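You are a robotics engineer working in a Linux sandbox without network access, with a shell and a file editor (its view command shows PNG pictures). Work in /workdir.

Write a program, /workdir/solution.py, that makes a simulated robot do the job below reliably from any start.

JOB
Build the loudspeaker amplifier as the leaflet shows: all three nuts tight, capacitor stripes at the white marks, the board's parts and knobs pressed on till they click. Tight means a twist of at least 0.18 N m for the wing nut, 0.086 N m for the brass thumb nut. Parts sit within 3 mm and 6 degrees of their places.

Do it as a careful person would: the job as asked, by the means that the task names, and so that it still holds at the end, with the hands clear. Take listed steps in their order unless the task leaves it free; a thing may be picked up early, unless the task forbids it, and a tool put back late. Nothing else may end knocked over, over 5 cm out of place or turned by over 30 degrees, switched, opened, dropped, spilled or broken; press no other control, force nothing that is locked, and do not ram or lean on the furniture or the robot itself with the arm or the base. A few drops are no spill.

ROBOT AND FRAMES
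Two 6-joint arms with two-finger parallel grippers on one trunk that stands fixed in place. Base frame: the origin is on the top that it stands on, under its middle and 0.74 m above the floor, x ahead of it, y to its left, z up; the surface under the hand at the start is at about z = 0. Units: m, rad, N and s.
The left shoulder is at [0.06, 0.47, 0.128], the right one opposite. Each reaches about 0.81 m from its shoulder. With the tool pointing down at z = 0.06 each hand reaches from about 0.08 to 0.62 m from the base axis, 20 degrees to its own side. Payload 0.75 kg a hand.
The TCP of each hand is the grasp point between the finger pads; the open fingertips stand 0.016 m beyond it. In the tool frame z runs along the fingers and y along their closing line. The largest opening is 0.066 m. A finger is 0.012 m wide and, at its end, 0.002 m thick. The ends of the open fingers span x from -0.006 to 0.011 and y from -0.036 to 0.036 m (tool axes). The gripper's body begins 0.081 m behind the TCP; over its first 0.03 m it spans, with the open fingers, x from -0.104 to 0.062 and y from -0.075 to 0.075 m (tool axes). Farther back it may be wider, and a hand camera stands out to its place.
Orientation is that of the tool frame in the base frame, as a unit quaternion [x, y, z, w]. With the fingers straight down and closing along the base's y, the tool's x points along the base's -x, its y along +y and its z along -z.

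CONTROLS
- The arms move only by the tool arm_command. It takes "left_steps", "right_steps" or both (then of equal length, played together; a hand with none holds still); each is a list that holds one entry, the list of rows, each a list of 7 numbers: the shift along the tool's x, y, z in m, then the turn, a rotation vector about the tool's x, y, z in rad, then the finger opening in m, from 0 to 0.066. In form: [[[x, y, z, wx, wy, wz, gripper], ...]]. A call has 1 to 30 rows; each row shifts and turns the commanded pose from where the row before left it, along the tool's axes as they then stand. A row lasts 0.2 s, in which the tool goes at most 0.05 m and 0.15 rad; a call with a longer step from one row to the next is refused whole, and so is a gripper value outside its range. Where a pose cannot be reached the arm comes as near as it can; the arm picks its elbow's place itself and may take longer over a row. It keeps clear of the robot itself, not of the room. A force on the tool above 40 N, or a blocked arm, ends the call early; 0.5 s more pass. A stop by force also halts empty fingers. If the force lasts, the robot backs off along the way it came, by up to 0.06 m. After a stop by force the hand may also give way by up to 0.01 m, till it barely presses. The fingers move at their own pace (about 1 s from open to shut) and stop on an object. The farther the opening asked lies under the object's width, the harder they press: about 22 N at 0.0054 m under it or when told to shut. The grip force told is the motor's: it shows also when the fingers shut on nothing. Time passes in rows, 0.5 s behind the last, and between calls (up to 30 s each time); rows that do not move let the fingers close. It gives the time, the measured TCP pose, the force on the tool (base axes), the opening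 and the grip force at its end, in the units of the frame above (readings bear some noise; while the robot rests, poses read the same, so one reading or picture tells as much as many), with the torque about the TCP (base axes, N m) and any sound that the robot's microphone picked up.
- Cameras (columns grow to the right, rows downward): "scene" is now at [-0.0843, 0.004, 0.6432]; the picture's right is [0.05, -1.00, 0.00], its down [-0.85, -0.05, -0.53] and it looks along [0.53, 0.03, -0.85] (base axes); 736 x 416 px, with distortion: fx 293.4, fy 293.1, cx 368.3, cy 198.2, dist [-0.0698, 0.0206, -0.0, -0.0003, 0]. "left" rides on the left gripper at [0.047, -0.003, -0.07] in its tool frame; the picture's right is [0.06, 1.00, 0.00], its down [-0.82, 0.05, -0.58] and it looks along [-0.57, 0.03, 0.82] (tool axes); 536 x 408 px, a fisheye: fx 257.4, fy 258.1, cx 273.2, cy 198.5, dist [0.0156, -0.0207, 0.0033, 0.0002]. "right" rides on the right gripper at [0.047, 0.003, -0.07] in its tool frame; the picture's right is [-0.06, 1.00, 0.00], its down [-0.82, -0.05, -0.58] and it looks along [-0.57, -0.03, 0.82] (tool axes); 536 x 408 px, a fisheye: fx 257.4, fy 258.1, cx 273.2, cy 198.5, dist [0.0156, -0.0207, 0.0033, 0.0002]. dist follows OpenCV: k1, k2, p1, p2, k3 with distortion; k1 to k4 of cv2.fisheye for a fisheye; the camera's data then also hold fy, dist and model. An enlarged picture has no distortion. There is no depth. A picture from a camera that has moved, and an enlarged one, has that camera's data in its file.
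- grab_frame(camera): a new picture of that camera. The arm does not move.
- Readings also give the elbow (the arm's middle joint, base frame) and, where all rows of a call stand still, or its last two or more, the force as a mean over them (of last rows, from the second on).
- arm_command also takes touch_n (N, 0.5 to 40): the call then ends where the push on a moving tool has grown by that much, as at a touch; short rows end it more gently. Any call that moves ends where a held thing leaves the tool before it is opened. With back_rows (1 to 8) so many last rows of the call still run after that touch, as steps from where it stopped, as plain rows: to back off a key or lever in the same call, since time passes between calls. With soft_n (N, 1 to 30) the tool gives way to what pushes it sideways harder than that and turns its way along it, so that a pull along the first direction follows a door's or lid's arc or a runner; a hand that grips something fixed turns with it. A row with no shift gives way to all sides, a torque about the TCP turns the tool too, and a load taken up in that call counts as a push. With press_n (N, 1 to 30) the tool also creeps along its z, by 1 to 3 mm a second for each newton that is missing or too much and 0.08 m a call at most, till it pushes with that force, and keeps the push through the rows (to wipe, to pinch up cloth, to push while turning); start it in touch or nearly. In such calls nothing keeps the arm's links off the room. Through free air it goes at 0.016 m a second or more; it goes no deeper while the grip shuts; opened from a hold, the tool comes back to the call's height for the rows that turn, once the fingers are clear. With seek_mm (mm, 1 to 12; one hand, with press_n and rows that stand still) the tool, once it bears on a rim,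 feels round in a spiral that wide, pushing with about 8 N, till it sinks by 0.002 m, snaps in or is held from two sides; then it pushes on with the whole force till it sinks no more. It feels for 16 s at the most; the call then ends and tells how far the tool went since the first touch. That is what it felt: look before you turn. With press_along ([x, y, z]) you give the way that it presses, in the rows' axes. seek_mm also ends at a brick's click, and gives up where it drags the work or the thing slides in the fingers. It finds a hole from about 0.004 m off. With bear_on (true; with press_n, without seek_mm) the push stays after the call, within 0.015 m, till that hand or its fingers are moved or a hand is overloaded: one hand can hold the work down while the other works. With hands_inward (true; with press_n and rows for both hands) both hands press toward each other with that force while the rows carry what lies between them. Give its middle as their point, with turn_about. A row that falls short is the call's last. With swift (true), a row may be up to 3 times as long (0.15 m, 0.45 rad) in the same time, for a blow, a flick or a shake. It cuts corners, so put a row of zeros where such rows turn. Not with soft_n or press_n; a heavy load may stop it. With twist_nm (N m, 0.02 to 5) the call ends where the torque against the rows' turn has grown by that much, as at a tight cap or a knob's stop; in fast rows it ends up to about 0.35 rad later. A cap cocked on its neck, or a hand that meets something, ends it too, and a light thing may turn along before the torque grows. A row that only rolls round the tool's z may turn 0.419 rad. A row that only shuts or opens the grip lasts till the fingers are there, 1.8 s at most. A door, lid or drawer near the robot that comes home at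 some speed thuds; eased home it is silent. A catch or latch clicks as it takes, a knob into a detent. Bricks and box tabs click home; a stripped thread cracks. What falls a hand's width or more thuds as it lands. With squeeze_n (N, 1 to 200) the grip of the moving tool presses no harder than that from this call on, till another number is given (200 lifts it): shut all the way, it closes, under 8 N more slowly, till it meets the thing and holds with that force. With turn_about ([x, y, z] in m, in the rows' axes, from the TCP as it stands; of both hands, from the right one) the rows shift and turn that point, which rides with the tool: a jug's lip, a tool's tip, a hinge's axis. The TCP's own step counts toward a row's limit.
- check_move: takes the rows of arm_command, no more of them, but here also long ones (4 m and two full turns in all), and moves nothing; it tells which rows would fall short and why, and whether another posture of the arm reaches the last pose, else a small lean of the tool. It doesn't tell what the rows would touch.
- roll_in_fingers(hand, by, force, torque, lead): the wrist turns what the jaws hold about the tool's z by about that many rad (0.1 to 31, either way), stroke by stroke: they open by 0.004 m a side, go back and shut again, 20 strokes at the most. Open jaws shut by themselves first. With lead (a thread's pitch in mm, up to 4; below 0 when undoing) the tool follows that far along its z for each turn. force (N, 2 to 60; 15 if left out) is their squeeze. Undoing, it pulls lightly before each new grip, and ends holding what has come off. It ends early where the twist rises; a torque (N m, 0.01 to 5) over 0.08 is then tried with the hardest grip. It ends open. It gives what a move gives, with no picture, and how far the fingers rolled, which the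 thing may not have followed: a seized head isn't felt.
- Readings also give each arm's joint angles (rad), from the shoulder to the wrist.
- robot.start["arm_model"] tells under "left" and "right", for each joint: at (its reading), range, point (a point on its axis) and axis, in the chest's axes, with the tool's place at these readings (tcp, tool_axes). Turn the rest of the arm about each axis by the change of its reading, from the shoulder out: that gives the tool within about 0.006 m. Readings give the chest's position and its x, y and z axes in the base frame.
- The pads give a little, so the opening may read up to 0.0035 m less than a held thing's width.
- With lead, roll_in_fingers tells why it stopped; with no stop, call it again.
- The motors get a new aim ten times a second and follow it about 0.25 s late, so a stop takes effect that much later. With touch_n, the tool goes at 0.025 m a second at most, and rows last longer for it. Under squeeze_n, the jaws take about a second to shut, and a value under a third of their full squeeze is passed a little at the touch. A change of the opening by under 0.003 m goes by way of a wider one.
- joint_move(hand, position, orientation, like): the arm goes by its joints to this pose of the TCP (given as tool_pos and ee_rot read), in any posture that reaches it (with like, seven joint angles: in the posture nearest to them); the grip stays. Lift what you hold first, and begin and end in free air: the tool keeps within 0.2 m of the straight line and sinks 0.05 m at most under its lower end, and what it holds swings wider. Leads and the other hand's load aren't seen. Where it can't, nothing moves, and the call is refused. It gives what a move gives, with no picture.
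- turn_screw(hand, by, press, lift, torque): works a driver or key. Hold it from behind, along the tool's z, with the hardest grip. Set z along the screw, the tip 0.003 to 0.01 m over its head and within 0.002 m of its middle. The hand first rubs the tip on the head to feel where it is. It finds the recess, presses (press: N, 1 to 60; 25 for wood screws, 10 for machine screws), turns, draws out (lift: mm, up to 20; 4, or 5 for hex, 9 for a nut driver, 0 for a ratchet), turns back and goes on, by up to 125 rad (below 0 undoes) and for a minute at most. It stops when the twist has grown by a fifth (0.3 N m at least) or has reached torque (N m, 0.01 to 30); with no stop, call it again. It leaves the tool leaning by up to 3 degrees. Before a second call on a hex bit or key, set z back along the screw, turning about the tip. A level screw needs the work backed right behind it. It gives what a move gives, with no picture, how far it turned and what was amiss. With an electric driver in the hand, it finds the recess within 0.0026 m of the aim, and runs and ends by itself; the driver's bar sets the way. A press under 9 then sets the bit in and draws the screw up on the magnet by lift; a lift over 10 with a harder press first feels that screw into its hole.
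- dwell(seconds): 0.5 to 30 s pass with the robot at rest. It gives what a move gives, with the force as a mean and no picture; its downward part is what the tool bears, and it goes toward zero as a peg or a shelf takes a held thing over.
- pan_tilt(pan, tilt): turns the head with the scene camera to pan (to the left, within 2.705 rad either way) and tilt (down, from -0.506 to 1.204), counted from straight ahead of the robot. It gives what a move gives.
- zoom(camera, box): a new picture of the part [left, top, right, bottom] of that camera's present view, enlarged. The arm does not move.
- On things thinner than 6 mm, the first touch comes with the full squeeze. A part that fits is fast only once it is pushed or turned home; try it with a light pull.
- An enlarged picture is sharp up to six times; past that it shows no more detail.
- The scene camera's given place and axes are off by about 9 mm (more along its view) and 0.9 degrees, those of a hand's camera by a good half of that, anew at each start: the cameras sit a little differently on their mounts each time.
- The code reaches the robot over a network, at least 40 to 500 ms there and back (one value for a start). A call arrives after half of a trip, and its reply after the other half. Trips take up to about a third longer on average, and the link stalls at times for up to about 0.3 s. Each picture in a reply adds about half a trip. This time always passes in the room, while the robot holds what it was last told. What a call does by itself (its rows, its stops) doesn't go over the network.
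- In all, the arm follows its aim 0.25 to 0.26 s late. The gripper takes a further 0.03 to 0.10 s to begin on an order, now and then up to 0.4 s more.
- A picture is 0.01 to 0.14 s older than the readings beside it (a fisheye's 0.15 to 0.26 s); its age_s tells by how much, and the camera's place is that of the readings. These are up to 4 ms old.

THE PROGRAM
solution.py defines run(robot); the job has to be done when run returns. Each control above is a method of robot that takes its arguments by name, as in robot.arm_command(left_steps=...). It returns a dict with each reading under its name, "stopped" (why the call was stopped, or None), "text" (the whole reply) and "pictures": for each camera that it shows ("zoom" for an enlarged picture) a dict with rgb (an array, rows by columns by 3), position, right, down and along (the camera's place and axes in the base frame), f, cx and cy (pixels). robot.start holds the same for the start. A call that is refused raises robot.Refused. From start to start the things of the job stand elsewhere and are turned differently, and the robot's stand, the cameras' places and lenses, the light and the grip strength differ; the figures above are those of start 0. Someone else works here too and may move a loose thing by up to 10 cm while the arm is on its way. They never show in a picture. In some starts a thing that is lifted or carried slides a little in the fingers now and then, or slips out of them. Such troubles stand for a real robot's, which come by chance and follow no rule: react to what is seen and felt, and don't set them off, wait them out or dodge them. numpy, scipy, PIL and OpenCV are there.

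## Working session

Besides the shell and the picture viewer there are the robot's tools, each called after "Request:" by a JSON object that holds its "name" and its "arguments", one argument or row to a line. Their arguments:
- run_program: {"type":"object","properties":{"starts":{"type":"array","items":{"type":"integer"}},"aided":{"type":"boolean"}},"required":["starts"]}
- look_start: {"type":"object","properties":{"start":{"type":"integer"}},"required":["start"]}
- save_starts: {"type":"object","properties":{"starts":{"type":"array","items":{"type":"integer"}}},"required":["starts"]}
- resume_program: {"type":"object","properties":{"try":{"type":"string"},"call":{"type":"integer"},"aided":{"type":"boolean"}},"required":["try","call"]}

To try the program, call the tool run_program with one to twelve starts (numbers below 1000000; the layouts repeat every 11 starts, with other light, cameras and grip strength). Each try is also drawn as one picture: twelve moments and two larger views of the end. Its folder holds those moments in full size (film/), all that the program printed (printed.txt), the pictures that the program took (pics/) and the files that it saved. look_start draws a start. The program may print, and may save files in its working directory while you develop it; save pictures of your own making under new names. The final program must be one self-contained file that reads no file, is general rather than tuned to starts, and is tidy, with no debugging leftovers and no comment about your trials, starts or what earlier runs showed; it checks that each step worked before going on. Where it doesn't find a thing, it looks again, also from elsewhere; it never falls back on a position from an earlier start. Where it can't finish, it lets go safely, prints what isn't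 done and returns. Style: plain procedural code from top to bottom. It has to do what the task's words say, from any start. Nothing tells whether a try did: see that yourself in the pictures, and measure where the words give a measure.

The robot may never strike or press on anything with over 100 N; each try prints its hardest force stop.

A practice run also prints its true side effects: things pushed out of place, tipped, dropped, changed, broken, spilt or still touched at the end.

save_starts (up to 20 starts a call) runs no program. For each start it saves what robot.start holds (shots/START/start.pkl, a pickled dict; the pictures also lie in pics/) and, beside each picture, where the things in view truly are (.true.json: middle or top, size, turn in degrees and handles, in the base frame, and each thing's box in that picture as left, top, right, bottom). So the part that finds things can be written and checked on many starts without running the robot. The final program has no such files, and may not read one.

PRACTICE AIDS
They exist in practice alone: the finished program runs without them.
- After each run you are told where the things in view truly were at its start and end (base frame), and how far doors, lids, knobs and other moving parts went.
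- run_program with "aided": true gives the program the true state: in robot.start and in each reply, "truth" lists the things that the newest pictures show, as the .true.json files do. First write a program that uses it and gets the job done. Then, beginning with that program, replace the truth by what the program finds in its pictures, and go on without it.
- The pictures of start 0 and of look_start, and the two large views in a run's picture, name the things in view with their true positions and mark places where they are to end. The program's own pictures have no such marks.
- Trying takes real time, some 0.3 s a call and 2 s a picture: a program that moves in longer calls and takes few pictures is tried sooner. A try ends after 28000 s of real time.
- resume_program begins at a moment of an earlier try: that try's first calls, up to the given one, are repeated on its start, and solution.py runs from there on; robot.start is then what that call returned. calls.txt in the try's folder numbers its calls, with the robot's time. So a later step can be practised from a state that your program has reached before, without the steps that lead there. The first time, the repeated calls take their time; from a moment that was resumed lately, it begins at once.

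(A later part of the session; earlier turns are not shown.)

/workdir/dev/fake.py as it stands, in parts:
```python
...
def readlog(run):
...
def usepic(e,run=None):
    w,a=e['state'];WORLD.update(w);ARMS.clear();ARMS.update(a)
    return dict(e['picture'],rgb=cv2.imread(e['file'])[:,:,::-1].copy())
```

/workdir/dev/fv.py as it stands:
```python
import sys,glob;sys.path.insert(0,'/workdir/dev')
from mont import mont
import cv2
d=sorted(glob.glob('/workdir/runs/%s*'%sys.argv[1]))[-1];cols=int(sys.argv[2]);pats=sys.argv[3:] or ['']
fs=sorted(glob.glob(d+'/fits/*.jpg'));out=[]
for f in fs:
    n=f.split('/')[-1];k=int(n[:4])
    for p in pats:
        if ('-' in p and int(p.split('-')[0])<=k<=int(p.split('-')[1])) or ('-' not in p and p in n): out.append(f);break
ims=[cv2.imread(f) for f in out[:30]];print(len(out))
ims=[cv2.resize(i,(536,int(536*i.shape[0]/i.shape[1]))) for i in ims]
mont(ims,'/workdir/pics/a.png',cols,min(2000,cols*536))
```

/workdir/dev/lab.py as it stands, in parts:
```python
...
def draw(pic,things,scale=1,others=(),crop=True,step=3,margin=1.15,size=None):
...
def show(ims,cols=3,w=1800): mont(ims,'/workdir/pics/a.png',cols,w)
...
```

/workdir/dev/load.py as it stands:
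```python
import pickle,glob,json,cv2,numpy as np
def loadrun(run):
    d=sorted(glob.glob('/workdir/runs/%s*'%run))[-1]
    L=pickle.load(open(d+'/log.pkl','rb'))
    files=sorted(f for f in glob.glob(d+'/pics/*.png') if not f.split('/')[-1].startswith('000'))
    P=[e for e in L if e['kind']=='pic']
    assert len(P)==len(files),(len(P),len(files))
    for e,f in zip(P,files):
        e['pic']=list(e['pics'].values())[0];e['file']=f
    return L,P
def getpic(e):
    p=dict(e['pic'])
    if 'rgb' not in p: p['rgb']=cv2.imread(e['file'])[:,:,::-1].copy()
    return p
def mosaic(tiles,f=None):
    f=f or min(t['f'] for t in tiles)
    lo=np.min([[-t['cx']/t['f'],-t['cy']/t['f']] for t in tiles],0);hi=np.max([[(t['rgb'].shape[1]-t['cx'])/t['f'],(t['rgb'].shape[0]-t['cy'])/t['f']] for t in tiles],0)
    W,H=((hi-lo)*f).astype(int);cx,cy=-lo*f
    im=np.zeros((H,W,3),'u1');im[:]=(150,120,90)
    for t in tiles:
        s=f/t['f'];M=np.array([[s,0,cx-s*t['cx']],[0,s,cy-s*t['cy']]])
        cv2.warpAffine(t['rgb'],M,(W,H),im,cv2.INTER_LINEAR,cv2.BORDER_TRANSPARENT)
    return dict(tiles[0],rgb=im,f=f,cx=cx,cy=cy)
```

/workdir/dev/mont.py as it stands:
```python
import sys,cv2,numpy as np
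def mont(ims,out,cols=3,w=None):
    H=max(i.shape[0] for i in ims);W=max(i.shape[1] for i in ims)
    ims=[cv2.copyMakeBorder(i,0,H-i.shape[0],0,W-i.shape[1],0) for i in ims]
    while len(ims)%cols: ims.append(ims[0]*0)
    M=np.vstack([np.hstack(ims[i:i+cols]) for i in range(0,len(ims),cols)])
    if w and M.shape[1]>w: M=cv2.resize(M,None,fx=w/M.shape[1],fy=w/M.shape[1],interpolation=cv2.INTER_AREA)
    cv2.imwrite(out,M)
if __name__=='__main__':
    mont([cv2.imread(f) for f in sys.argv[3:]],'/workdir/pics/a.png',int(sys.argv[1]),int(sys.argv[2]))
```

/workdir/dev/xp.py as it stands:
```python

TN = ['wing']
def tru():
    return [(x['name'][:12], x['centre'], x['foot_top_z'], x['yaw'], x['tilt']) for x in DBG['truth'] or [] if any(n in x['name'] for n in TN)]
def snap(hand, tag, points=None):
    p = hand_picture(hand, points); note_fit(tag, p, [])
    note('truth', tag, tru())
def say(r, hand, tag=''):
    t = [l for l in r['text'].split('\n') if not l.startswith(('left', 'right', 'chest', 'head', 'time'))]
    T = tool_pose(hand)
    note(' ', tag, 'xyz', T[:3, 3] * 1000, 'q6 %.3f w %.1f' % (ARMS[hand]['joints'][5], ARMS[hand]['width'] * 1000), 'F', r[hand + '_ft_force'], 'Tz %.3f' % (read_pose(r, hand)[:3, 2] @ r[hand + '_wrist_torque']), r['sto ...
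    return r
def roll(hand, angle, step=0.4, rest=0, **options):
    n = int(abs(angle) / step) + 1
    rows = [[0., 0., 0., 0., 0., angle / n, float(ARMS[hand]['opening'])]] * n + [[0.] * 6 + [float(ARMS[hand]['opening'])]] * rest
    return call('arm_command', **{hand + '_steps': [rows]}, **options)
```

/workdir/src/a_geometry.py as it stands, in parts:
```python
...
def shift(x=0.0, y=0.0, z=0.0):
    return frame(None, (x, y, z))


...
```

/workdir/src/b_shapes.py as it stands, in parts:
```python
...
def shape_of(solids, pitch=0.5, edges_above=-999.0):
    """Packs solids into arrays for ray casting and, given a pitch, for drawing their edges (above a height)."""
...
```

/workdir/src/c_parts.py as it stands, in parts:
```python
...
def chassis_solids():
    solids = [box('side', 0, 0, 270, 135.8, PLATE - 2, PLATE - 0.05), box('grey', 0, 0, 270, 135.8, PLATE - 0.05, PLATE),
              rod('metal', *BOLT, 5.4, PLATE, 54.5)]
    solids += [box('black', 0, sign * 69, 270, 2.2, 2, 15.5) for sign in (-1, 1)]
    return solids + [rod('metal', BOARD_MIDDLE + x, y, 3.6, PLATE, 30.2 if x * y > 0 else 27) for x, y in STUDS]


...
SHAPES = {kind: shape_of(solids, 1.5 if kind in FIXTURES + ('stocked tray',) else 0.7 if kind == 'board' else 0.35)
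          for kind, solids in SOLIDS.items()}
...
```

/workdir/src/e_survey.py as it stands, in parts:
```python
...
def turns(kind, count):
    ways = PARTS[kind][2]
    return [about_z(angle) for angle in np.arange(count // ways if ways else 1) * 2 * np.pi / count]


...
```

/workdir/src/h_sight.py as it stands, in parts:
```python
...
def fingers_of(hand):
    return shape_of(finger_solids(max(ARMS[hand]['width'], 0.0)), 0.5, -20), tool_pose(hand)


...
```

```bash
cd /workdir && cut -c1-260 runs/016_start22/notes.txt; python3 dev/fv.py 016 4
```

```text
[160 p0 0s] grip [-0.48 -0.91 20.78]
[161 p0 307s]   seek xyz [279.1  -11.66  69.61] q6 -0.579 w 30.3 F [-6.4, -11.5, -5.2] Tz -0.002 stopped in row 3 (right hand): it sank and bears again, or is held from two sides; the commanded pose is now the measured one ['the right tool went since the first
[161 p0 307s] h [1.5  1.05 5.88]
[162 p1 307s] truth sought [('wing nut', [0.285, -0.002, 0.059], [0.05, 0.067], 0.0, 0)]
[163 p1 309s]   back xyz [280.07 -11.57  69.76] q6 -1.569 w 30.3 F [4.0, 6.6, 12.1] Tz 0.035 None []
[163 p1 309s] h [1.39 0.33 6.12]
[164 p2 309s] truth back [('wing nut', [0.285, -0.001, 0.059], [0.05, 0.068], 56.0, 3)]
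[165 p2 314s]   turn xyz [279.38  -9.57  66.83] q6 1.556 w 29.4 F [-0.8, -0.5, 0.6] Tz -0.059 None []
[165 p2 314s] h [2.22 0.49 3.1 ]
[166 p3 314s] truth turned [('wing nut', [0.285, -0.002, 0.058], [0.049, 0.066], -122.0, 0)]
[168 p3 318s]   return xyz [278.77 -11.27  65.67] q6 -1.579 w 44.9 F [-5.5, -9.5, -1.4] Tz 0.016 None []
[169 p3 320s]   shut xyz [278.97 -11.28  65.97] q6 -1.580 w 29.2 F [-4.7, -8.2, 0.3] Tz 0.035 None []
[170 p3 324s]   turn xyz [279.65 -10.8   63.53] q6 1.550 w 28.3 F [0.4, -0.1, -0.3] Tz -0.058 None []
[170 p3 324s] h [ 1.92  1.75 -0.2 ]
[172 p3 328s]   return xyz [279.96 -12.19  63.89] q6 -1.569 w 44.5 F [0.8, 1.3, -0.1] Tz 0.014 None []
[173 p3 330s]   shut xyz [279.86 -11.89  63.69] q6 -1.580 w 28.6 F [-5.3, -8.1, -0.7] Tz 0.020 None []
[174 p3 335s]   turn xyz [278.66  -9.99  61.73] q6 1.557 w 27.9 F [1.5, 2.7, -0.4] Tz -0.034 None []
[174 p3 335s] h [ 2.94  1.   -2.  ]
[175 p4 335s] truth turned [('wing nut', [0.285, -0.002, 0.057], [0.048, 0.066], -118.0, 0)]
[177 p4 339s]   return xyz [279.26 -11.99  61.99] q6 -1.568 w 43.9 F [1.4, 1.7, -0.3] Tz -0.019 None []
[178 p4 341s]   shut xyz [279.06 -11.59  62.28] q6 -1.577 w 28.1 F [3.4, 7.1, 0.2] Tz -0.016 None []
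[179 p4 345s]   turn xyz [279.25 -10.7   60.93] q6 1.549 w 27.7 F [1.7, 1.5, -0.1] Tz -0.077 None []
[179 p4 345s] h [ 2.34  1.74 -2.8 ]
[181 p4 349s]   return xyz [279.46 -11.09  61.58] q6 -1.572 w 43.9 F [4.5, 9.5, 1.9] Tz -0.006 None []
[182 p4 351s]   shut xyz [278.96 -11.79  61.47] q6 -1.578 w 28.2 F [-1.1, -3.6, 0.3] Tz 0.016 None []
[183 p4 355s]   turn xyz [279.04 -11.4   59.84] q6 1.553 w 28.0 F [5.0, 9.4, -0.4] Tz -0.086 None []
[183 p4 355s] h [ 2.5   2.54 -3.89]
[184 p5 355s] truth turned [('wing nut', [0.285, -0.003, 0.056], [0.047, 0.065], -114.0, 0)]
[186 p5 359s]   return xyz [278.85 -12.4   61.17] q6 -1.573 w 43.4 F [4.3, 6.4, -0.9] Tz -0.021 None []
[187 p5 361s]   shut xyz [279.15 -12.6   61.28] q6 -1.573 w 28.0 F [1.1, 3.0, 0.5] Tz 0.022 None []
[188 p5 366s]   turn xyz [279.14 -11.41  60.03] q6 1.550 w 27.9 F [-5.3, -9.1, -0.7] Tz -0.097 None []
[188 p5 366s] h [ 2.45  2.53 -3.7 ]
[190 p5 370s]   return xyz [279.25 -12.6   61.08] q6 -1.571 w 43.8 F [2.6, 3.2, -0.7] Tz -0.028 None []
[191 p5 371s]   shut xyz [279.35 -12.7   61.18] q6 -1.578 w 27.7 F [-1.0, -2.0, -0.2] Tz 0.071 None []
[192 p5 376s]   turn xyz [279.14 -11.71  59.33] q6 1.555 w 27.4 F [-0.5, -2.0, 0.2] Tz -0.053 None []
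[192 p5 376s] h [ 2.41  2.88 -4.4 ]
[193 p6 376s] truth turned [('wing nut', [0.285, -0.004, 0.055], [0.047, 0.064], -107.0, 0)]
[195 p6 381s]   return xyz [279.64 -12.01  60.88] q6 -1.574 w 44.2 F [2.1, 5.0, -1.0] Tz 0.035 None []
[196 p6 383s]   shut xyz [279.05 -12.4   60.77] q6 -1.581 w 27.6 F [3.2, 7.5, 0.0] Tz 0.057 None []
[197 p6 388s]   turn xyz [279.94 -11.92  60.03] q6 1.554 w 27.0 F [1.3, 0.4, 0.7] Tz -0.067 None []
[197 p6 388s] h [ 1.64  3.02 -3.7 ]
[199 p6 392s]   return xyz [279.55 -12.1   61.18] q6 -1.570 w 43.7 F [2.6, 4.8, -1.2] Tz -0.037 None []
[200 p6 394s]   shut xyz [279.15 -12.5   61.28] q6 -1.578 w 27.3 F [5.5, 10.7, 2.8] Tz 0.019 None []
[201 p6 398s]   turn xyz [280.64 -12.94  60.11] q6 1.551 w 12.7 F [3.4, 4.8, 0.8] Tz -0.077 None []
[201 p6 398s] h [ 0.98  4.1  -3.61]
[202 p7 398s] truth turned [('wing nut', [0.285, -0.004, 0.054], [0.046, 0.063], -63.0, 0)]
[204 p7 403s]   return xyz [279.55 -12.2   62.06] q6 -1.574 w 44.0 F [-2.3, -3.0, -1.5] Tz 0.003 None []
[205 p7 405s]   shut xyz [279.55 -12.91  61.97] q6 -1.581 w 12.9 F [2.9, 3.3, 1.5] Tz 0.026 None []
[206 p7 409s]   turn xyz [279.85 -11.71  61.33] q6 1.554 w 12.4 F [-2.5, -6.4, 0.0] Tz -0.020 None []
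[206 p7 409s] h [ 1.74  2.82 -2.4 ]
[208 p7 413s]   return xyz [280.34 -12.81  61.78] q6 -1.570 w 43.8 F [-1.2, -3.8, -2.9] Tz -0.018 None []
[209 p7 415s]   shut xyz [279.65 -12.81  62.17] q6 -1.580 w 12.6 F [-2.1, -3.6, 0.1] Tz -0.009 None []
[210 p7 419s]   turn xyz [280.15 -12.11  61.92] q6 1.556 w 12.6 F [5.9, 10.8, 4.9] Tz -0.036 None []
[210 p7 419s] h [ 1.43  3.21 -1.8 ]
[211 p8 419s] truth turned [('wing nut', [0.285, -0.003, 0.053], [0.045, 0.062], -49.0, 0)]
[213 p8 424s]   return xyz [279.94 -12.82  61.96] q6 -1.578 w 43.7 F [-2.8, -3.7, -1.9] Tz 0.010 None []
[214 p8 426s]   shut xyz [279.94 -12.92  62.06] q6 -1.582 w 12.7 F [-0.8, -1.9, 0.2] Tz -0.005 None []
[215 p8 430s]   turn xyz [279.75 -11.8   62.13] q6 1.558 w 12.6 F [2.0, 3.7, -1.0] Tz -0.085 None []
[215 p8 430s] h [ 1.79  2.92 -1.6 ]
[217 p8 434s]   return xyz [279.05 -12.3   62.36] q6 -1.572 w 43.9 F [-0.9, -3.7, -2.2] Tz 0.045 None []
[218 p8 436s]   shut xyz [279.35 -12.4   62.37] q6 -1.579 w 12.8 F [4.0, 5.2, 1.7] Tz -0.025 None []
[219 p8 441s]   turn xyz [281.06 -12.24  62.13] q6 1.397 w 12.9 F [2.5, 3.7, -0.4] Tz 0.149 stopped in row 16 (right hand): the torque grew by the amount asked; the commanded pose is now the measured one ['stopped in row 16 (right hand): the torque grew by the
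[219 p8 441s] h [ 0.33  3.3  -1.6 ]
[220 p9 441s] truth turned [('wing nut', [0.285, -0.003, 0.052], [0.044, 0.061], 10.0, 0)]
[220 p9 441s] CHECKPOINT turned
[221 p9 443s]   stand xyz [281.05 -12.24  62.13] q6 1.386 w 12.8 F [1.5, 3.3, 0.4] Tz 0.062 None []
[222 p9 445s]   more xyz [281.05 -12.24  62.13] q6 1.386 w 12.8 F [-5.2, -9.4, 0.8] Tz -0.026 None []
[223 p9 446s]   more xyz [281.06 -12.34  62.13] q6 1.396 w 12.8 F [-3.5, -7.1, -0.3] Tz -0.167 None []
[224 p9 448s]   more xyz [281.17 -12.34  62.13] q6 1.413 w 12.9 F [-0.2, -0.8, 0.3] Tz -0.170 None []
[225 p9 450s]   more xyz [281.18 -12.43  62.13] q6 1.431 w 12.9 F [-0.4, -1.7, 0.5] Tz -0.154 None []
[226 p9 452s]   more xyz [281.19 -12.44  62.12] q6 1.445 w 12.9 F [-3.4, -8.1, 0.4] Tz -0.242 None []
[227 p9 453s]   more xyz [281.3  -12.53  62.13] q6 1.462 w 12.9 F [0.4, 0.2, 0.4] Tz -0.312 None []
[228 p9 455s]   more xyz [281.3  -12.53  62.13] q6 1.478 w 12.9 F [0.4, -0.4, 0.1] Tz -0.338 None []
[229 p9 457s]   more xyz [281.32 -12.53  62.13] q6 1.497 w 13.0 F [2.2, 3.3, 1.2] Tz -0.369 None []
[230 p10 457s] truth more [('wing nut', [0.285, -0.003, 0.052], [0.044, 0.061], 7.0, 0)]
10
```

View /workdir/pics/a.png

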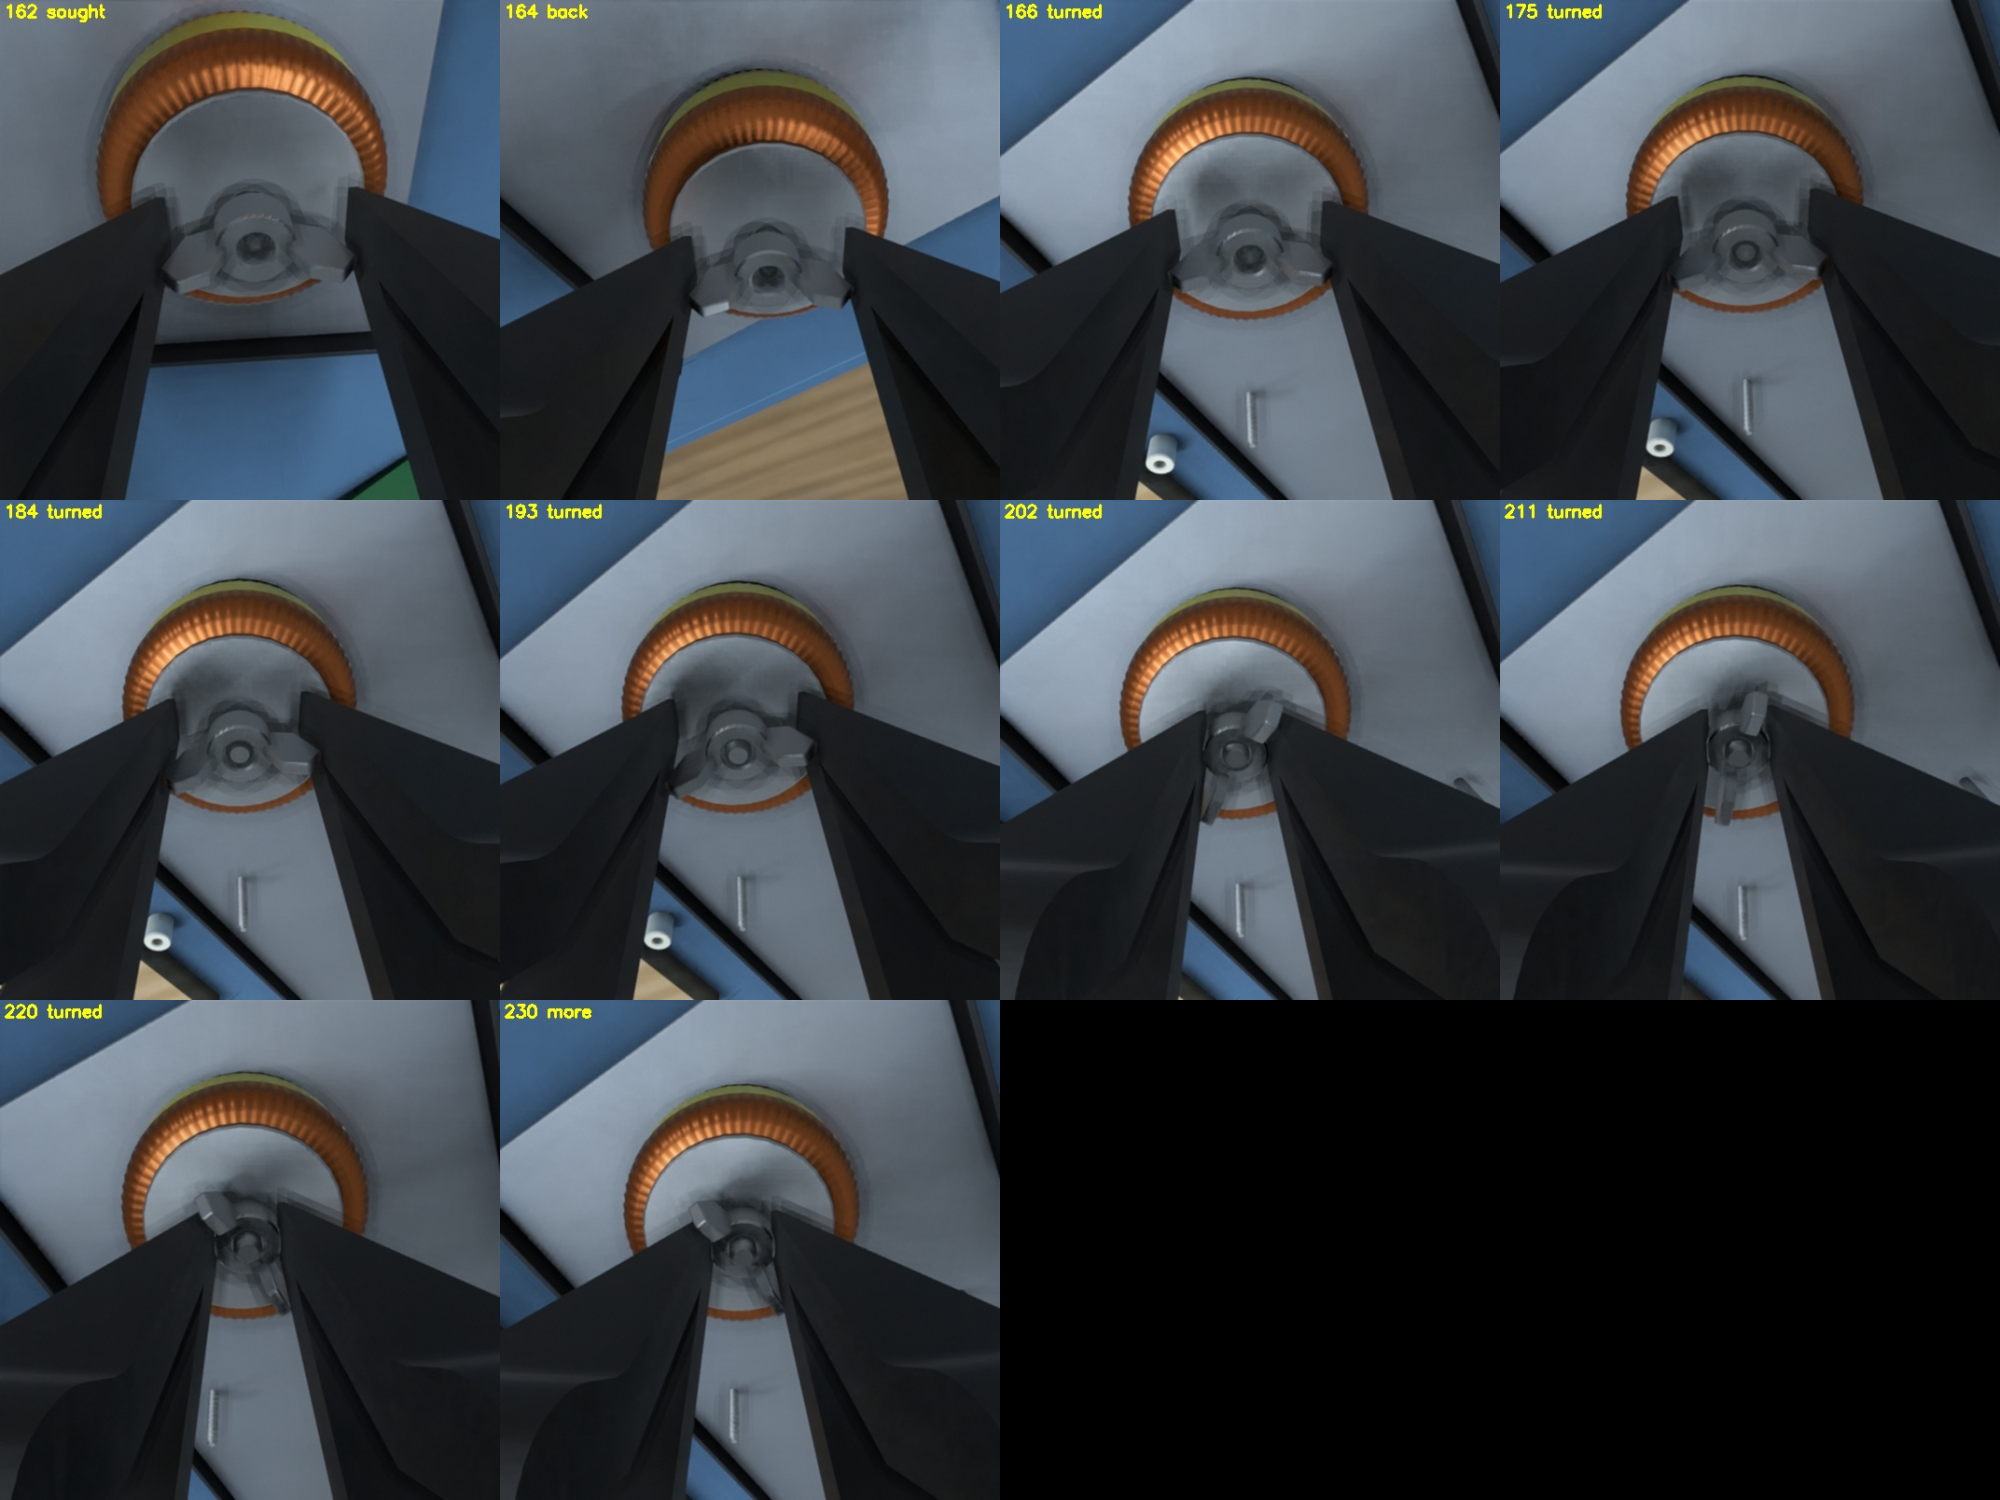

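```bash
cd /workdir && cat dev/fake.py | head -40; python3 - <<'EOF'
import pickle
f=open('runs/016_start22/log.pkl','rb')
while True:
    try: e=pickle.load(f)
    except EOFError: break
    if e['what']=='call' and e['n'] in (161,219): print(e['reply']['text']); print({k:v for k,v in e['reply'].items() if k not in('text','truth')}.keys())
EOF
```

```text
exec(open('dev/lab.py').read())
def note_call(*a): pass
def note_picture(*a): pass
def note_fit(*a): pass
def checkpoint(*a): pass
def ideal_arms():
    for hand in SHOULDERS:
        m=frame(np.array([[0.06*(1 if hand=='left' else -1),1,0],[-0.82,0.05*(1 if hand=='left' else -1),-0.58],[-0.57,0.03*(1 if hand=='left' else -1),0.82]]).T,(0.047,0,-0.07));u,_,v=np.linalg.svd(m[:3,:3]);m[:3,:3]=u@v
        ARMS[hand]={'mount':m,'told mount':m,'base':np.eye(4),'offsets':np.zeros(6),'tool':np.eye(4),'way':np.zeros(6),'opening':WIDEST,'width':WIDEST,'held':None,'views':[]}
        ARMS[hand]['joints']=joints_for(hand,rest_pose(hand))
def layouts(S=range(22,33)):
    W=pickle.load(open('dev/worlds.pkl','rb'));T=pickle.load(open('dev/things.pkl','rb'))
    for s in S:
        WORLD.clear();WORLD.update(W[s][0]);WORLD['things']=T[s];ideal_arms();yield s
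def readlog(run):
    d=sorted(glob.glob('/workdir/runs/%s*'%run))[-1];L=[]
    with open(d+'/log.pkl','rb') as f:
        while True:
            try: L.append(pickle.load(f))
            except EOFError: break
    files=sorted(f for f in glob.glob(d+'/pics/*.png') if not f.split('/')[-1].startswith('000'))
    for e in L:
        if e['what']=='picture': e['file']=files[e['pic']-1]
    return L
def usepic(e,run=None):
    w,a=e['state'];WORLD.update(w);ARMS.clear();ARMS.update(a)
    return dict(e['picture'],rgb=cv2.imread(e['file'])[:,:,::-1].copy())
time: 307.4
left_tool_pos: [0.2804, 0.4379, 0.306]
left_ee_rot: [-0.036, 0.999, -0.001, 0.008]
left_ft_force: [2.2, -0.9, 3.3]
left_mean force: [2.49, -0.55, 0.87]
left_wrist_torque: [0.08, 0.23, 0.02]
left_width: 0.051
left_gripper_force: 0.1
left_joint angles: [0.147, -0.424, 0.0, 1.726, -0.002, 1.826, 0.216]
left_elbow: [-0.0102, 0.4798, 0.4244]
right_tool_pos: [0.2854, -0.0046, 0.0719]
right_ee_rot: [0.731, -0.681, -0.045, 0.014]
right_ft_force: [-6.4, -11.5, -5.2]
right_mean force: [2.07, 4.29, 9.03]
right_wrist_torque: [0.3, -0.15, -0.03]
right_width: 0.0303
right_gripper_force: 33.0
right_joint angles: [1.084, 0.63, 0.0, 1.159, 0.096, 1.358, -0.579]
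right_elbow: [0.1645, -0.2715, 0.3353]
right joints allow a turn about the tool's z of: [3.491, -2.443]
the right tool went since the first touch: [-0.0024, -0.0017, -0.0054]
chest position: [0.0001, 0.0001, 0.1281]
chest axes: [[1.0, 0.0, 0.0], [0.0, 1.0, 0.0], [0.0, 0.0, 1.0]]
head pan, tilt: [0.002, 1.0]
stopped in row 3 (right hand): it sank and bears again, or is held from two sides; the commanded pose is now the measured one
dict_keys(['stopped', 'time', 'left_tool_pos', 'left_ee_rot', 'left_ft_force', 'left_mean force', 'left_wrist_torque', 'left_width', 'left_gripper_force', 'left_joint angles', 'left_elbow', 'right_tool_pos', 'right_ee_rot', 'right_ft_force', 'right_mean force', 'right_wrist_torque', 'right_width', 'right_gripper_force', 'right_joint angles', 'right_elbow', "right joints allow a turn about the tool's z of", 'the right tool went since the first touch', 'chest position', 'chest axes', 'head pan, tilt', 'stopped in row 3 (right hand)'])
time: 441.1
left_tool_pos: [0.2802, 0.4379, 0.3054]
left_ee_rot: [-0.036, 0.999, 0.0, 0.006]
left_ft_force: [0.3, -0.4, -0.2]
left_wrist_torque: [0.03, 0.01, -0.02]
left_width: 0.051
left_gripper_force: 0.1
left_joint angles: [0.147, -0.424, 0.0, 1.728, -0.003, 1.827, 0.216]
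left_elbow: [-0.0065, 0.4809, 0.4282]
right_tool_pos: [0.2871, -0.006, 0.0644]
right_ee_rot: [0.168, 0.985, 0.01, -0.045]
right_ft_force: [2.5, 3.7, -0.4]
right_wrist_torque: [-0.31, 0.1, -0.12]
right_width: 0.0129
right_gripper_force: 32.9
right_joint angles: [1.08, 0.637, 0.0, 1.171, 0.096, 1.344, 1.395]
right_elbow: [0.1674, -0.2708, 0.3317]
right joints allow a turn about the tool's z of: [1.571, -4.363]
chest position: [0.0001, 0.0001, 0.1281]
chest axes: [[1.0, 0.0, 0.0], [0.0, 1.0, 0.0], [0.0, 0.0, 1.0]]
head pan, tilt: [0.002, 1.0]
stopped in row 16 (right hand): the torque grew by the amount asked; the commanded pose is now the measured one
dict_keys(['stopped', 'time', 'left_tool_pos', 'left_ee_rot', 'left_ft_force', 'left_wrist_torque', 'left_width', 'left_gripper_force', 'left_joint angles', 'left_elbow', 'right_tool_pos', 'right_ee_rot', 'right_ft_force', 'right_wrist_torque', 'right_width', 'right_gripper_force', 'right_joint angles', 'right_elbow', "right joints allow a turn about the tool's z of", 'chest position', 'chest axes', 'head pan, tilt', 'stopped in row 16 (right hand)'])
```

```bash
cd /workdir
cat dev/lab.py; cat dev/u4.py
```

```text
import sys,os,time,pickle,glob
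sys.path.insert(0,'/workdir/dev')
for _f in sorted(glob.glob('/workdir/src/*.py')): exec(compile(open(_f).read(),_f,'exec'))
exec(open('/workdir/dev/load.py').read())
from mont import mont
np.set_printoptions(precision=3,suppress=True,linewidth=170)
def topic(p,gain=(1,1,1)):
    return dict(rgb=p['rgb'],f=p['f'],centre=np.array([p['cx'],p['cy']]),pose=frame(np.array([p['right'],p['down'],p['along']]).T@np.eye(3),p['position']),gain=np.array(gain,'f')/255)
def ortho(p):
    u,_,v=np.linalg.svd(p['pose'][:3,:3]);p['pose'][:3,:3]=u@v;return p
def draw(pic,things,scale=1,others=(),crop=True,step=3,margin=1.15,size=None):
    E=[outline(pic,s,T,[t for j,t in enumerate(things) if j!=i]+list(others),step) for i,(s,T) in enumerate(things)]
    im=pic['rgb'][:,:,::-1];o=np.zeros(2,int)
    sp=np.vstack([e['spot'] for e in E])
    if crop and len(sp):
        c=(sp.min(0)+sp.max(0))/2;h=(sp.max(0)-sp.min(0))/2*margin+6
        if size: h[:]=h.max()
        o=np.maximum(c-h,0).astype(int);e=(c+h).astype(int);im=im[o[1]:e[1],o[0]:e[0]]
    if size: scale=size/max(im.shape[:2])
    im=cv2.resize(im,None,fx=scale,fy=scale,interpolation=cv2.INTER_CUBIC if scale>1 else cv2.INTER_AREA)
    for e in E:
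        if len(e['spot'])==0: continue
        off,m=match_edges(pic,e,2)
        for s,a,b in zip((e['spot']-o+0.5)*scale-0.5,off,m):
            cv2.circle(im,tuple(int(v) for v in s*8),7,(0,255,0) if abs(a)<1 and b>0.3 else (255,0,255),-1,cv2.LINE_AA,3)
    return im
def show(ims,cols=3,w=1800): mont(ims,'/workdir/pics/a.png',cols,w)
def rdpose(r,h):
    from scipy.spatial.transform import Rotation as Ro
    return frame(Ro.from_quat(r[h+'_ee_rot']).as_matrix(),r[h+'_tool_pos'])

from scipy.spatial import cKDTree
def fitdims(build,par,views,free=None,rounds=(6,4,3,2,2),prior=1.5,verbose=True,step=3):
    """views: dicts pic,pose,belief,others,w,key (views with one key share the pose)"""
    par=dict(par);free=list(par) if free is None else free;p0=dict(par);n=len(free);G={}
    for i,v in enumerate(views): v.setdefault('exp',v['pose'].copy());G.setdefault(v.get('key',i),[]).append(v)
    mk=lambda p,v:build(p,v) if build.__code__.co_varnames[1:2]==("v",) else build(p)
    for span in rounds:
        cache={};data=[]
        for g in G.values():
            rows=[]
            for v in g:
                ck=v.get('w')
                if ck not in cache: cache[ck]=mk(par,v),[mk(dict(par,**{k:par[k]+1e-5}),v) for k in free]
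                sh,D=cache[ck];pic=v['pic']
                e=outline(pic,sh,v['pose'],v.get('others',()),step);v['score']=0
                if len(e['spot'])<8: continue
                off,m=match_edges(pic,e,span);v['score']=np.mean(m/(1+(off/1.2)**4))
                eye=moved(inv(v['pose']),pic['pose'][:3,3])
                def loc(s):
                    l=s['point'];side=s['side'][:,None];away=(eye-l)*[1,1,0];sh_=np.minimum(s['radius'][s['owner'],None]*abs(side)/norm(away,axis=1)[:,None],1)
                    return l+sh_**2*away+side*sh_*np.sqrt(1-sh_**2)*np.cross(UP,away)
                L=loc(sh);idx=cKDTree(L).query(e['local'])[1]
                Jp=edge_slopes(pic,moved(v['pose'],e['local']),e['normal'],v['pose'][:3,3])
                Jd=np.array([(Jp[:,:3]*((loc(d)[idx]-L[idx])@v['pose'][:3,:3].T)).sum(1)/1e-5 if len(d['point'])==len(L) else 0*off for d in D]).reshape(n,len(off)).T
                rows.append(np.c_[Jp,Jd,off,m])
            if rows: data.append([g,np.vstack(rows),np.zeros(6)])
        d=np.zeros(n)
        for sc in(span,span/2,span/3,span/4):
            A=np.eye(n)/prior**2;b=np.array([p0[k]-par[k] for k in free])/prior**2;keep=[]
            for g,R,x in data:
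                v=g[0];Jp,Jd,off,m=R[:,:6],R[:,6:-2],R[:,-2],R[:,-1];w=m/(1+((off-Jp@x-Jd@d)/sc)**2)**2
                Hp=inv(Jp.T*w@Jp+v['belief']);X=Jd.T*w@Jp;gp=Jp.T@(w*off)+v['belief']@twist_between(v['pose'],v['exp'])
                A+=Jd.T*w@Jd-X@Hp@X.T;b+=Jd.T@(w*off)-X@Hp@gp;keep.append((Hp,X,gp))
            d=np.linalg.solve(A,b)
            for dat,(Hp,X,gp) in zip(data,keep): dat[2]=Hp@(gp-X.T@d)
        for k,x in zip(free,d): par[k]+=x
        for g,R,x in data:
            for v in g: v['pose']=nudged(v['pose'],x)
    sd=np.sqrt(np.diag(inv(A)))
    if verbose: print(' '.join('%s=%.2f(%.2f)'%(k,par[k],s) for k,s in zip(free,sd)),'| score %.2f'%np.mean([v['score'] for v in views]))
    return par
def note(*a): NOTES.append(a)
NOTES=[]
def scenes(S=range(22,33)):
    for s in S:
        L,P=loadrun('010_start%d'%s);m=ortho(topic(mosaic([getpic(e) for e in P[1:17]])));yield s,m,L[-1]['truth']
exec(open('dev/fake.py').read())
def build(p):
    s=[box('side',0,0,270,2*p['yi'],8-p['th'],7.95),box('grey',0,0,270,2*p['yi'],7.95,8),rod('metal',p['bx'],0,p['bd'],8,p['bh'])]
    s+=[box('black',0,sg*(p['yi']+p['yo'])/2,270,p['yo']-p['yi'],p['wb'],p['wt']) for sg in(-1,1)]
    s+=[rod('metal',p['mx']+x/66*p['sx'],y/46*p['sy'],p['sd'],8,p['h1'] if x*y>0 else p['h2']) for x,y in STUDS]
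    return shape_of(s,1.0)
par=dict(yi=68,yo=70,th=2,wb=6,wt=16,bx=-90,bd=5.6,bh=55,mx=50,sx=66,sy=46,sd=3.6,h1=31,h2=27)
V=[];sh=build(par)
for run in ('012_start22','012_start25','012_start31'):
  L=readlog(run);(w,a),_=pickle.load(open(sorted(glob.glob('runs/%s/state*'%run))[-1],'rb'))
  for e in L:
    if e['what']!='picture' or e['picture']['f']>600: continue
    p=usepic(e);h=e['tag'];q=ARMS[h]['joints'];ARMS[h].update({k:a[h][k] for k in('base','offsets','tool','mount','gain')})
    p['pose']=tool_pose(h)@ARMS[h]['mount'];p['gain']=ARMS[h]['gain'];oth=things_in_place()+[fingers_of(h)]
    r=fit(p,sh,WORLD['chassis'],spread(3,1),oth,(8,5,3,2))
    if r['score']>0.35 and r['count']>200: V.append(dict(pic=p,pose=r['pose'],belief=spread(3,1),others=oth))
print(len(V));fitdims(build,par,V,rounds=(3,3,2,2))
print(np.array([v['pose'][2,3] for v in V])*1000)
show([draw(v['pic'],[(build(par),v['pose'])],others=v['others'],crop=False,step=5) for v in V[::6][:8]],4,2000)
```

```bash
cd /workdir && cat > dev/u5.py <<'EOF'
exec(open('dev/fake.py').read())
move,seat=pickle.load(open('runs/015_start22/move.pkl','rb'))
ch=seat@inv(move['seat'])
L=readlog('015');ims=[]
for e in L:
    if e['what']=='picture' and e['n'] in(155,156,161,167):
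        p=usepic(e);h=e['tag']
        ims.append(draw(p,[(shape_of(chassis_solids(),0.5),ch),(SHAPES['disc'],ch@shift(-.09,0,.041))],others=[fingers_of(h)],crop=False,step=4,scale=1.8))
show(ims,2,1930)
EOF
python3 dev/u5.py
```

```text
(no output)
```

View /workdir/pics/a.png

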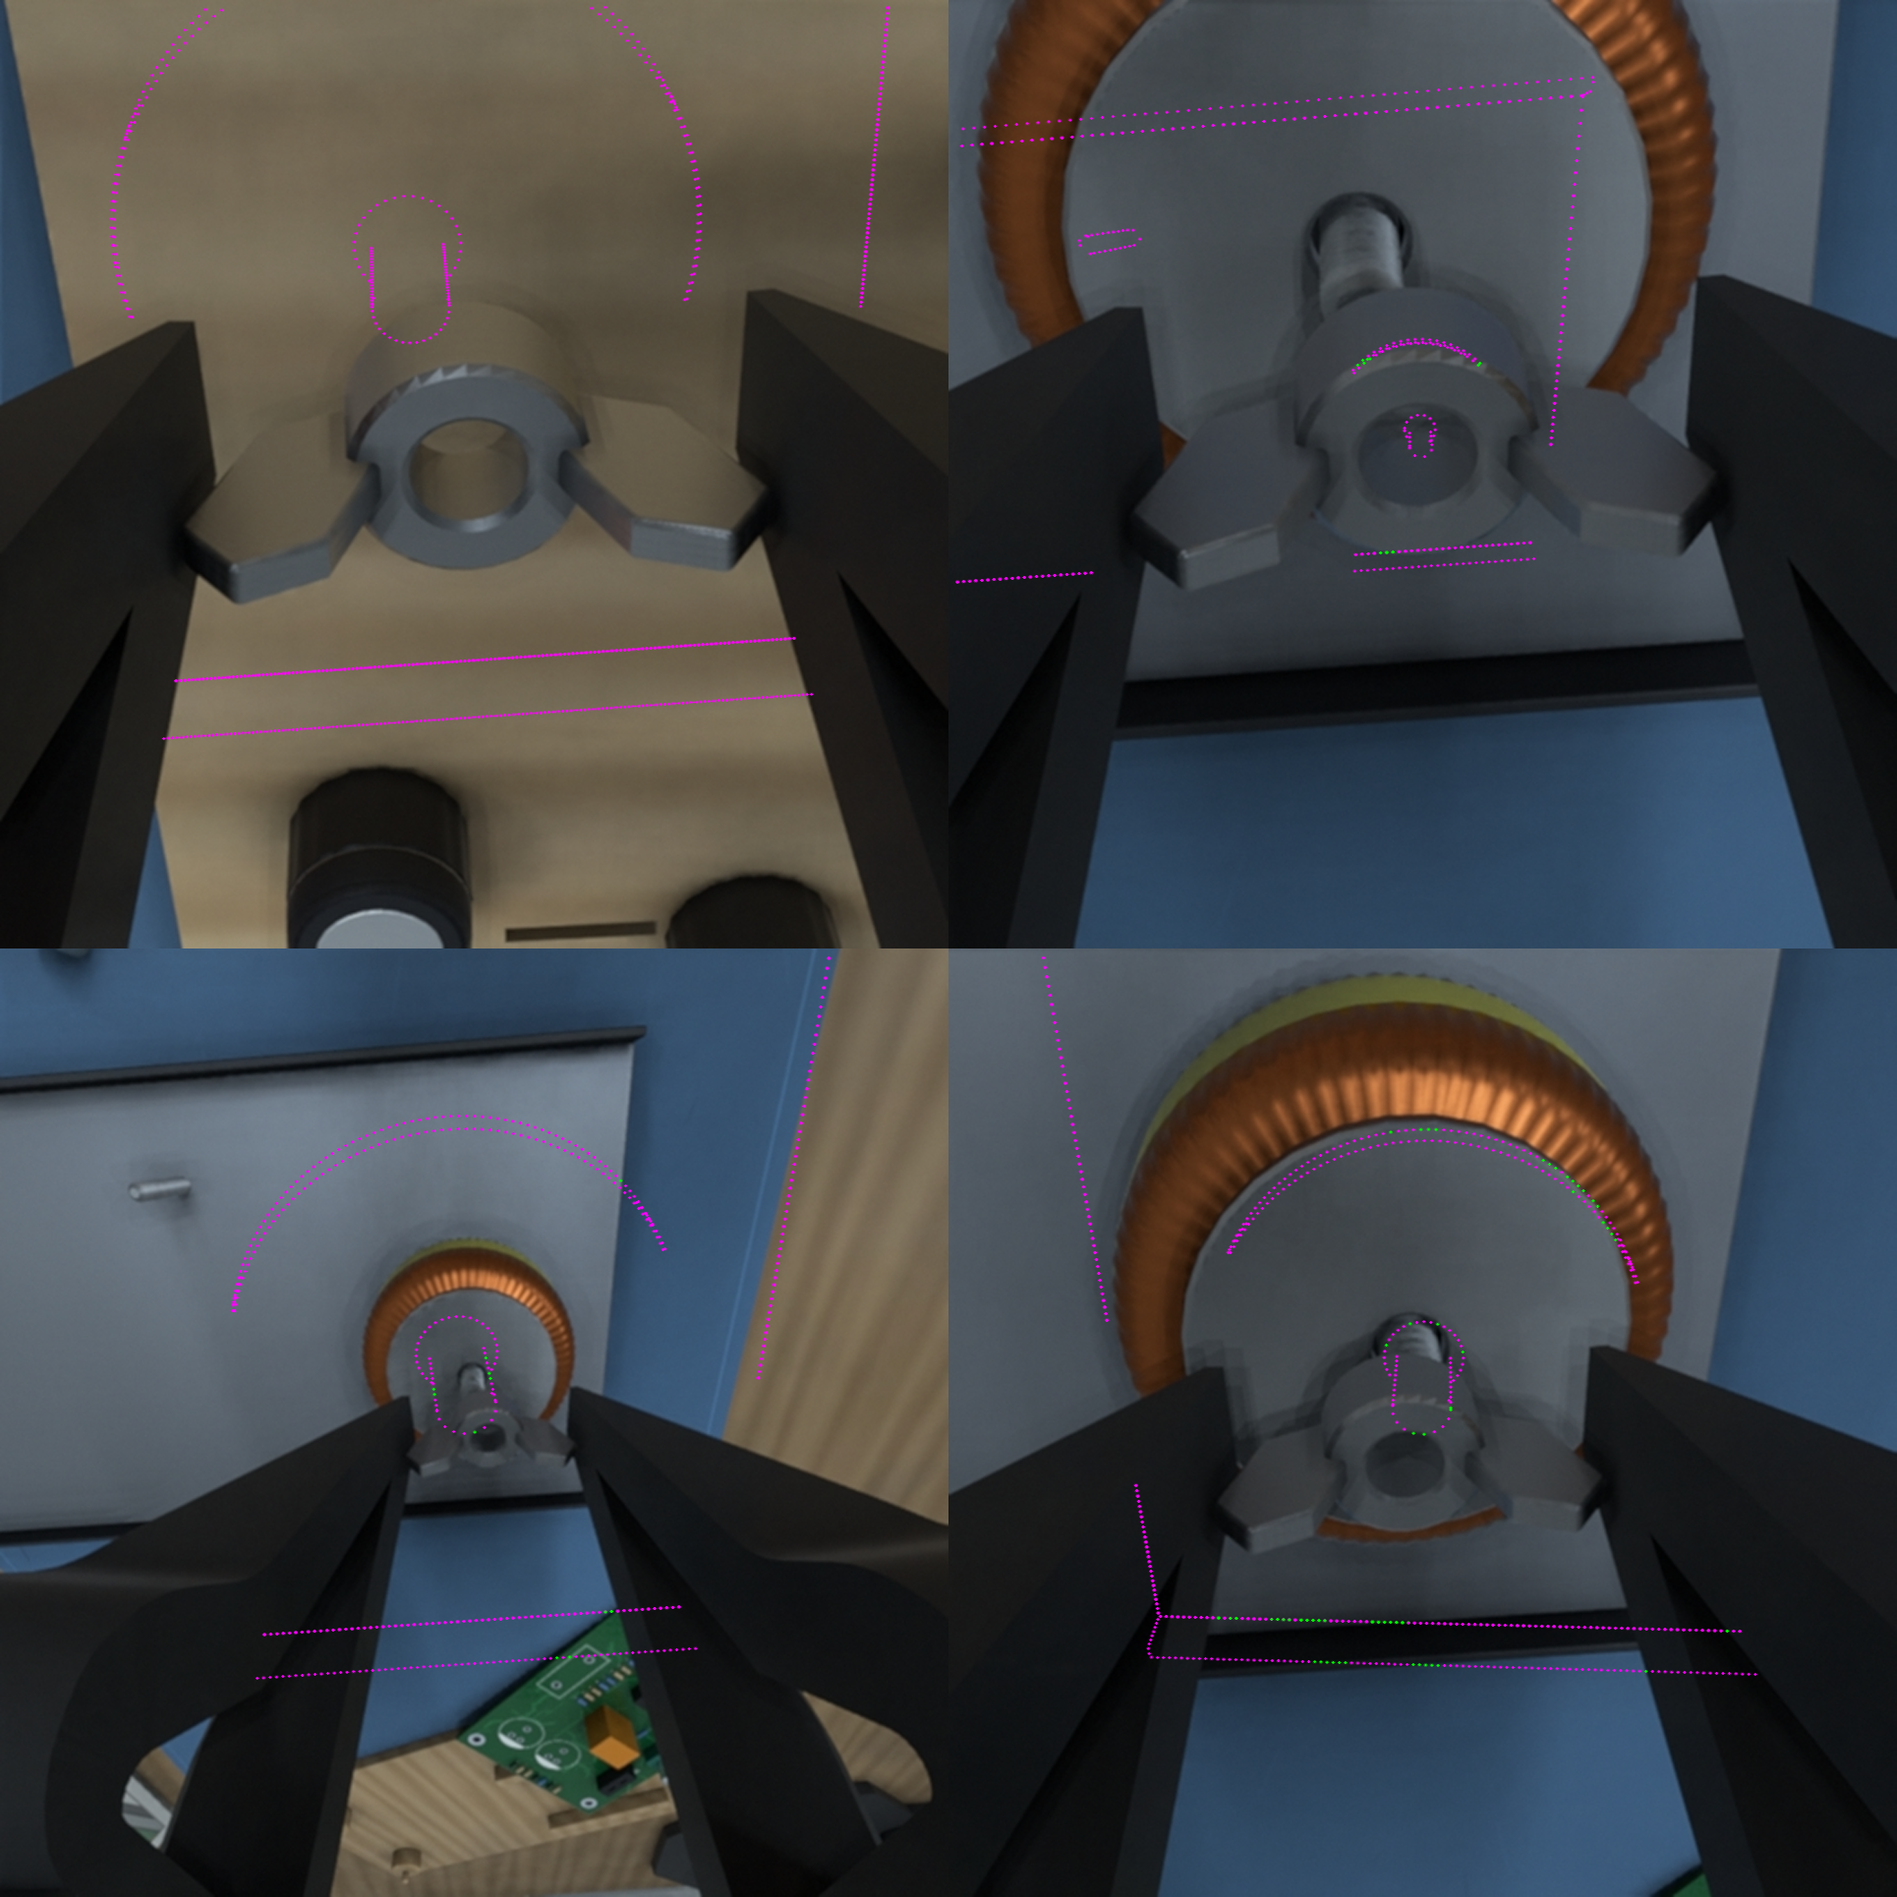

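```bash
cd /workdir && ls runs/015_start22/pics | head -8; ls runs/016_start22/pics | head -4; ls runs/012_start22/pics | head -10; cat runs/015_start22/pics/$(ls runs/015_start22/pics | grep json | head -2 | tail -1) | head -c 600
```

```text
171_zoom.json
171_zoom.png
174_zoom.json
174_zoom.png
183_zoom.json
183_zoom.png
185_zoom.json
185_zoom.png
195_zoom.json
195_zoom.png
197_zoom.json
197_zoom.png
000_left.json
000_left.png
000_right.json
000_right.png
000_scene.json
000_scene.png
005_scene.json
005_scene.png
006_zoom.json
006_zoom.png
{"position": [0.2313, -0.2485, 0.1344], "right": [0.0004, 1.0, 0.0003], "down": [0.8268, -0.0006, 0.5624], "along": [0.5624, 0.0001, -0.8268], "f": 819.6, "cx": 228.2, "cy": 433.9, "age_s": 0.174}
```

```bash
cd /workdir && python3 - <<'EOF'
s=open('dev/fake.py').read()
s=s.replace("""    for e in L:
        if e['what']=='picture': e['file']=files[e['pic']-1]""","""    files=sorted(files,key=lambda f:int(f.split('/')[-1].split('_')[0]));files=files[-max([e['pic'] for e in L]+[1]):]
    for e in L:
        if e['what']=='picture': e['file']=files[e['pic']-1]""")
open('dev/fake.py','w').write(s)
EOF
python3 dev/u5.py
```

```text
(no output)
```

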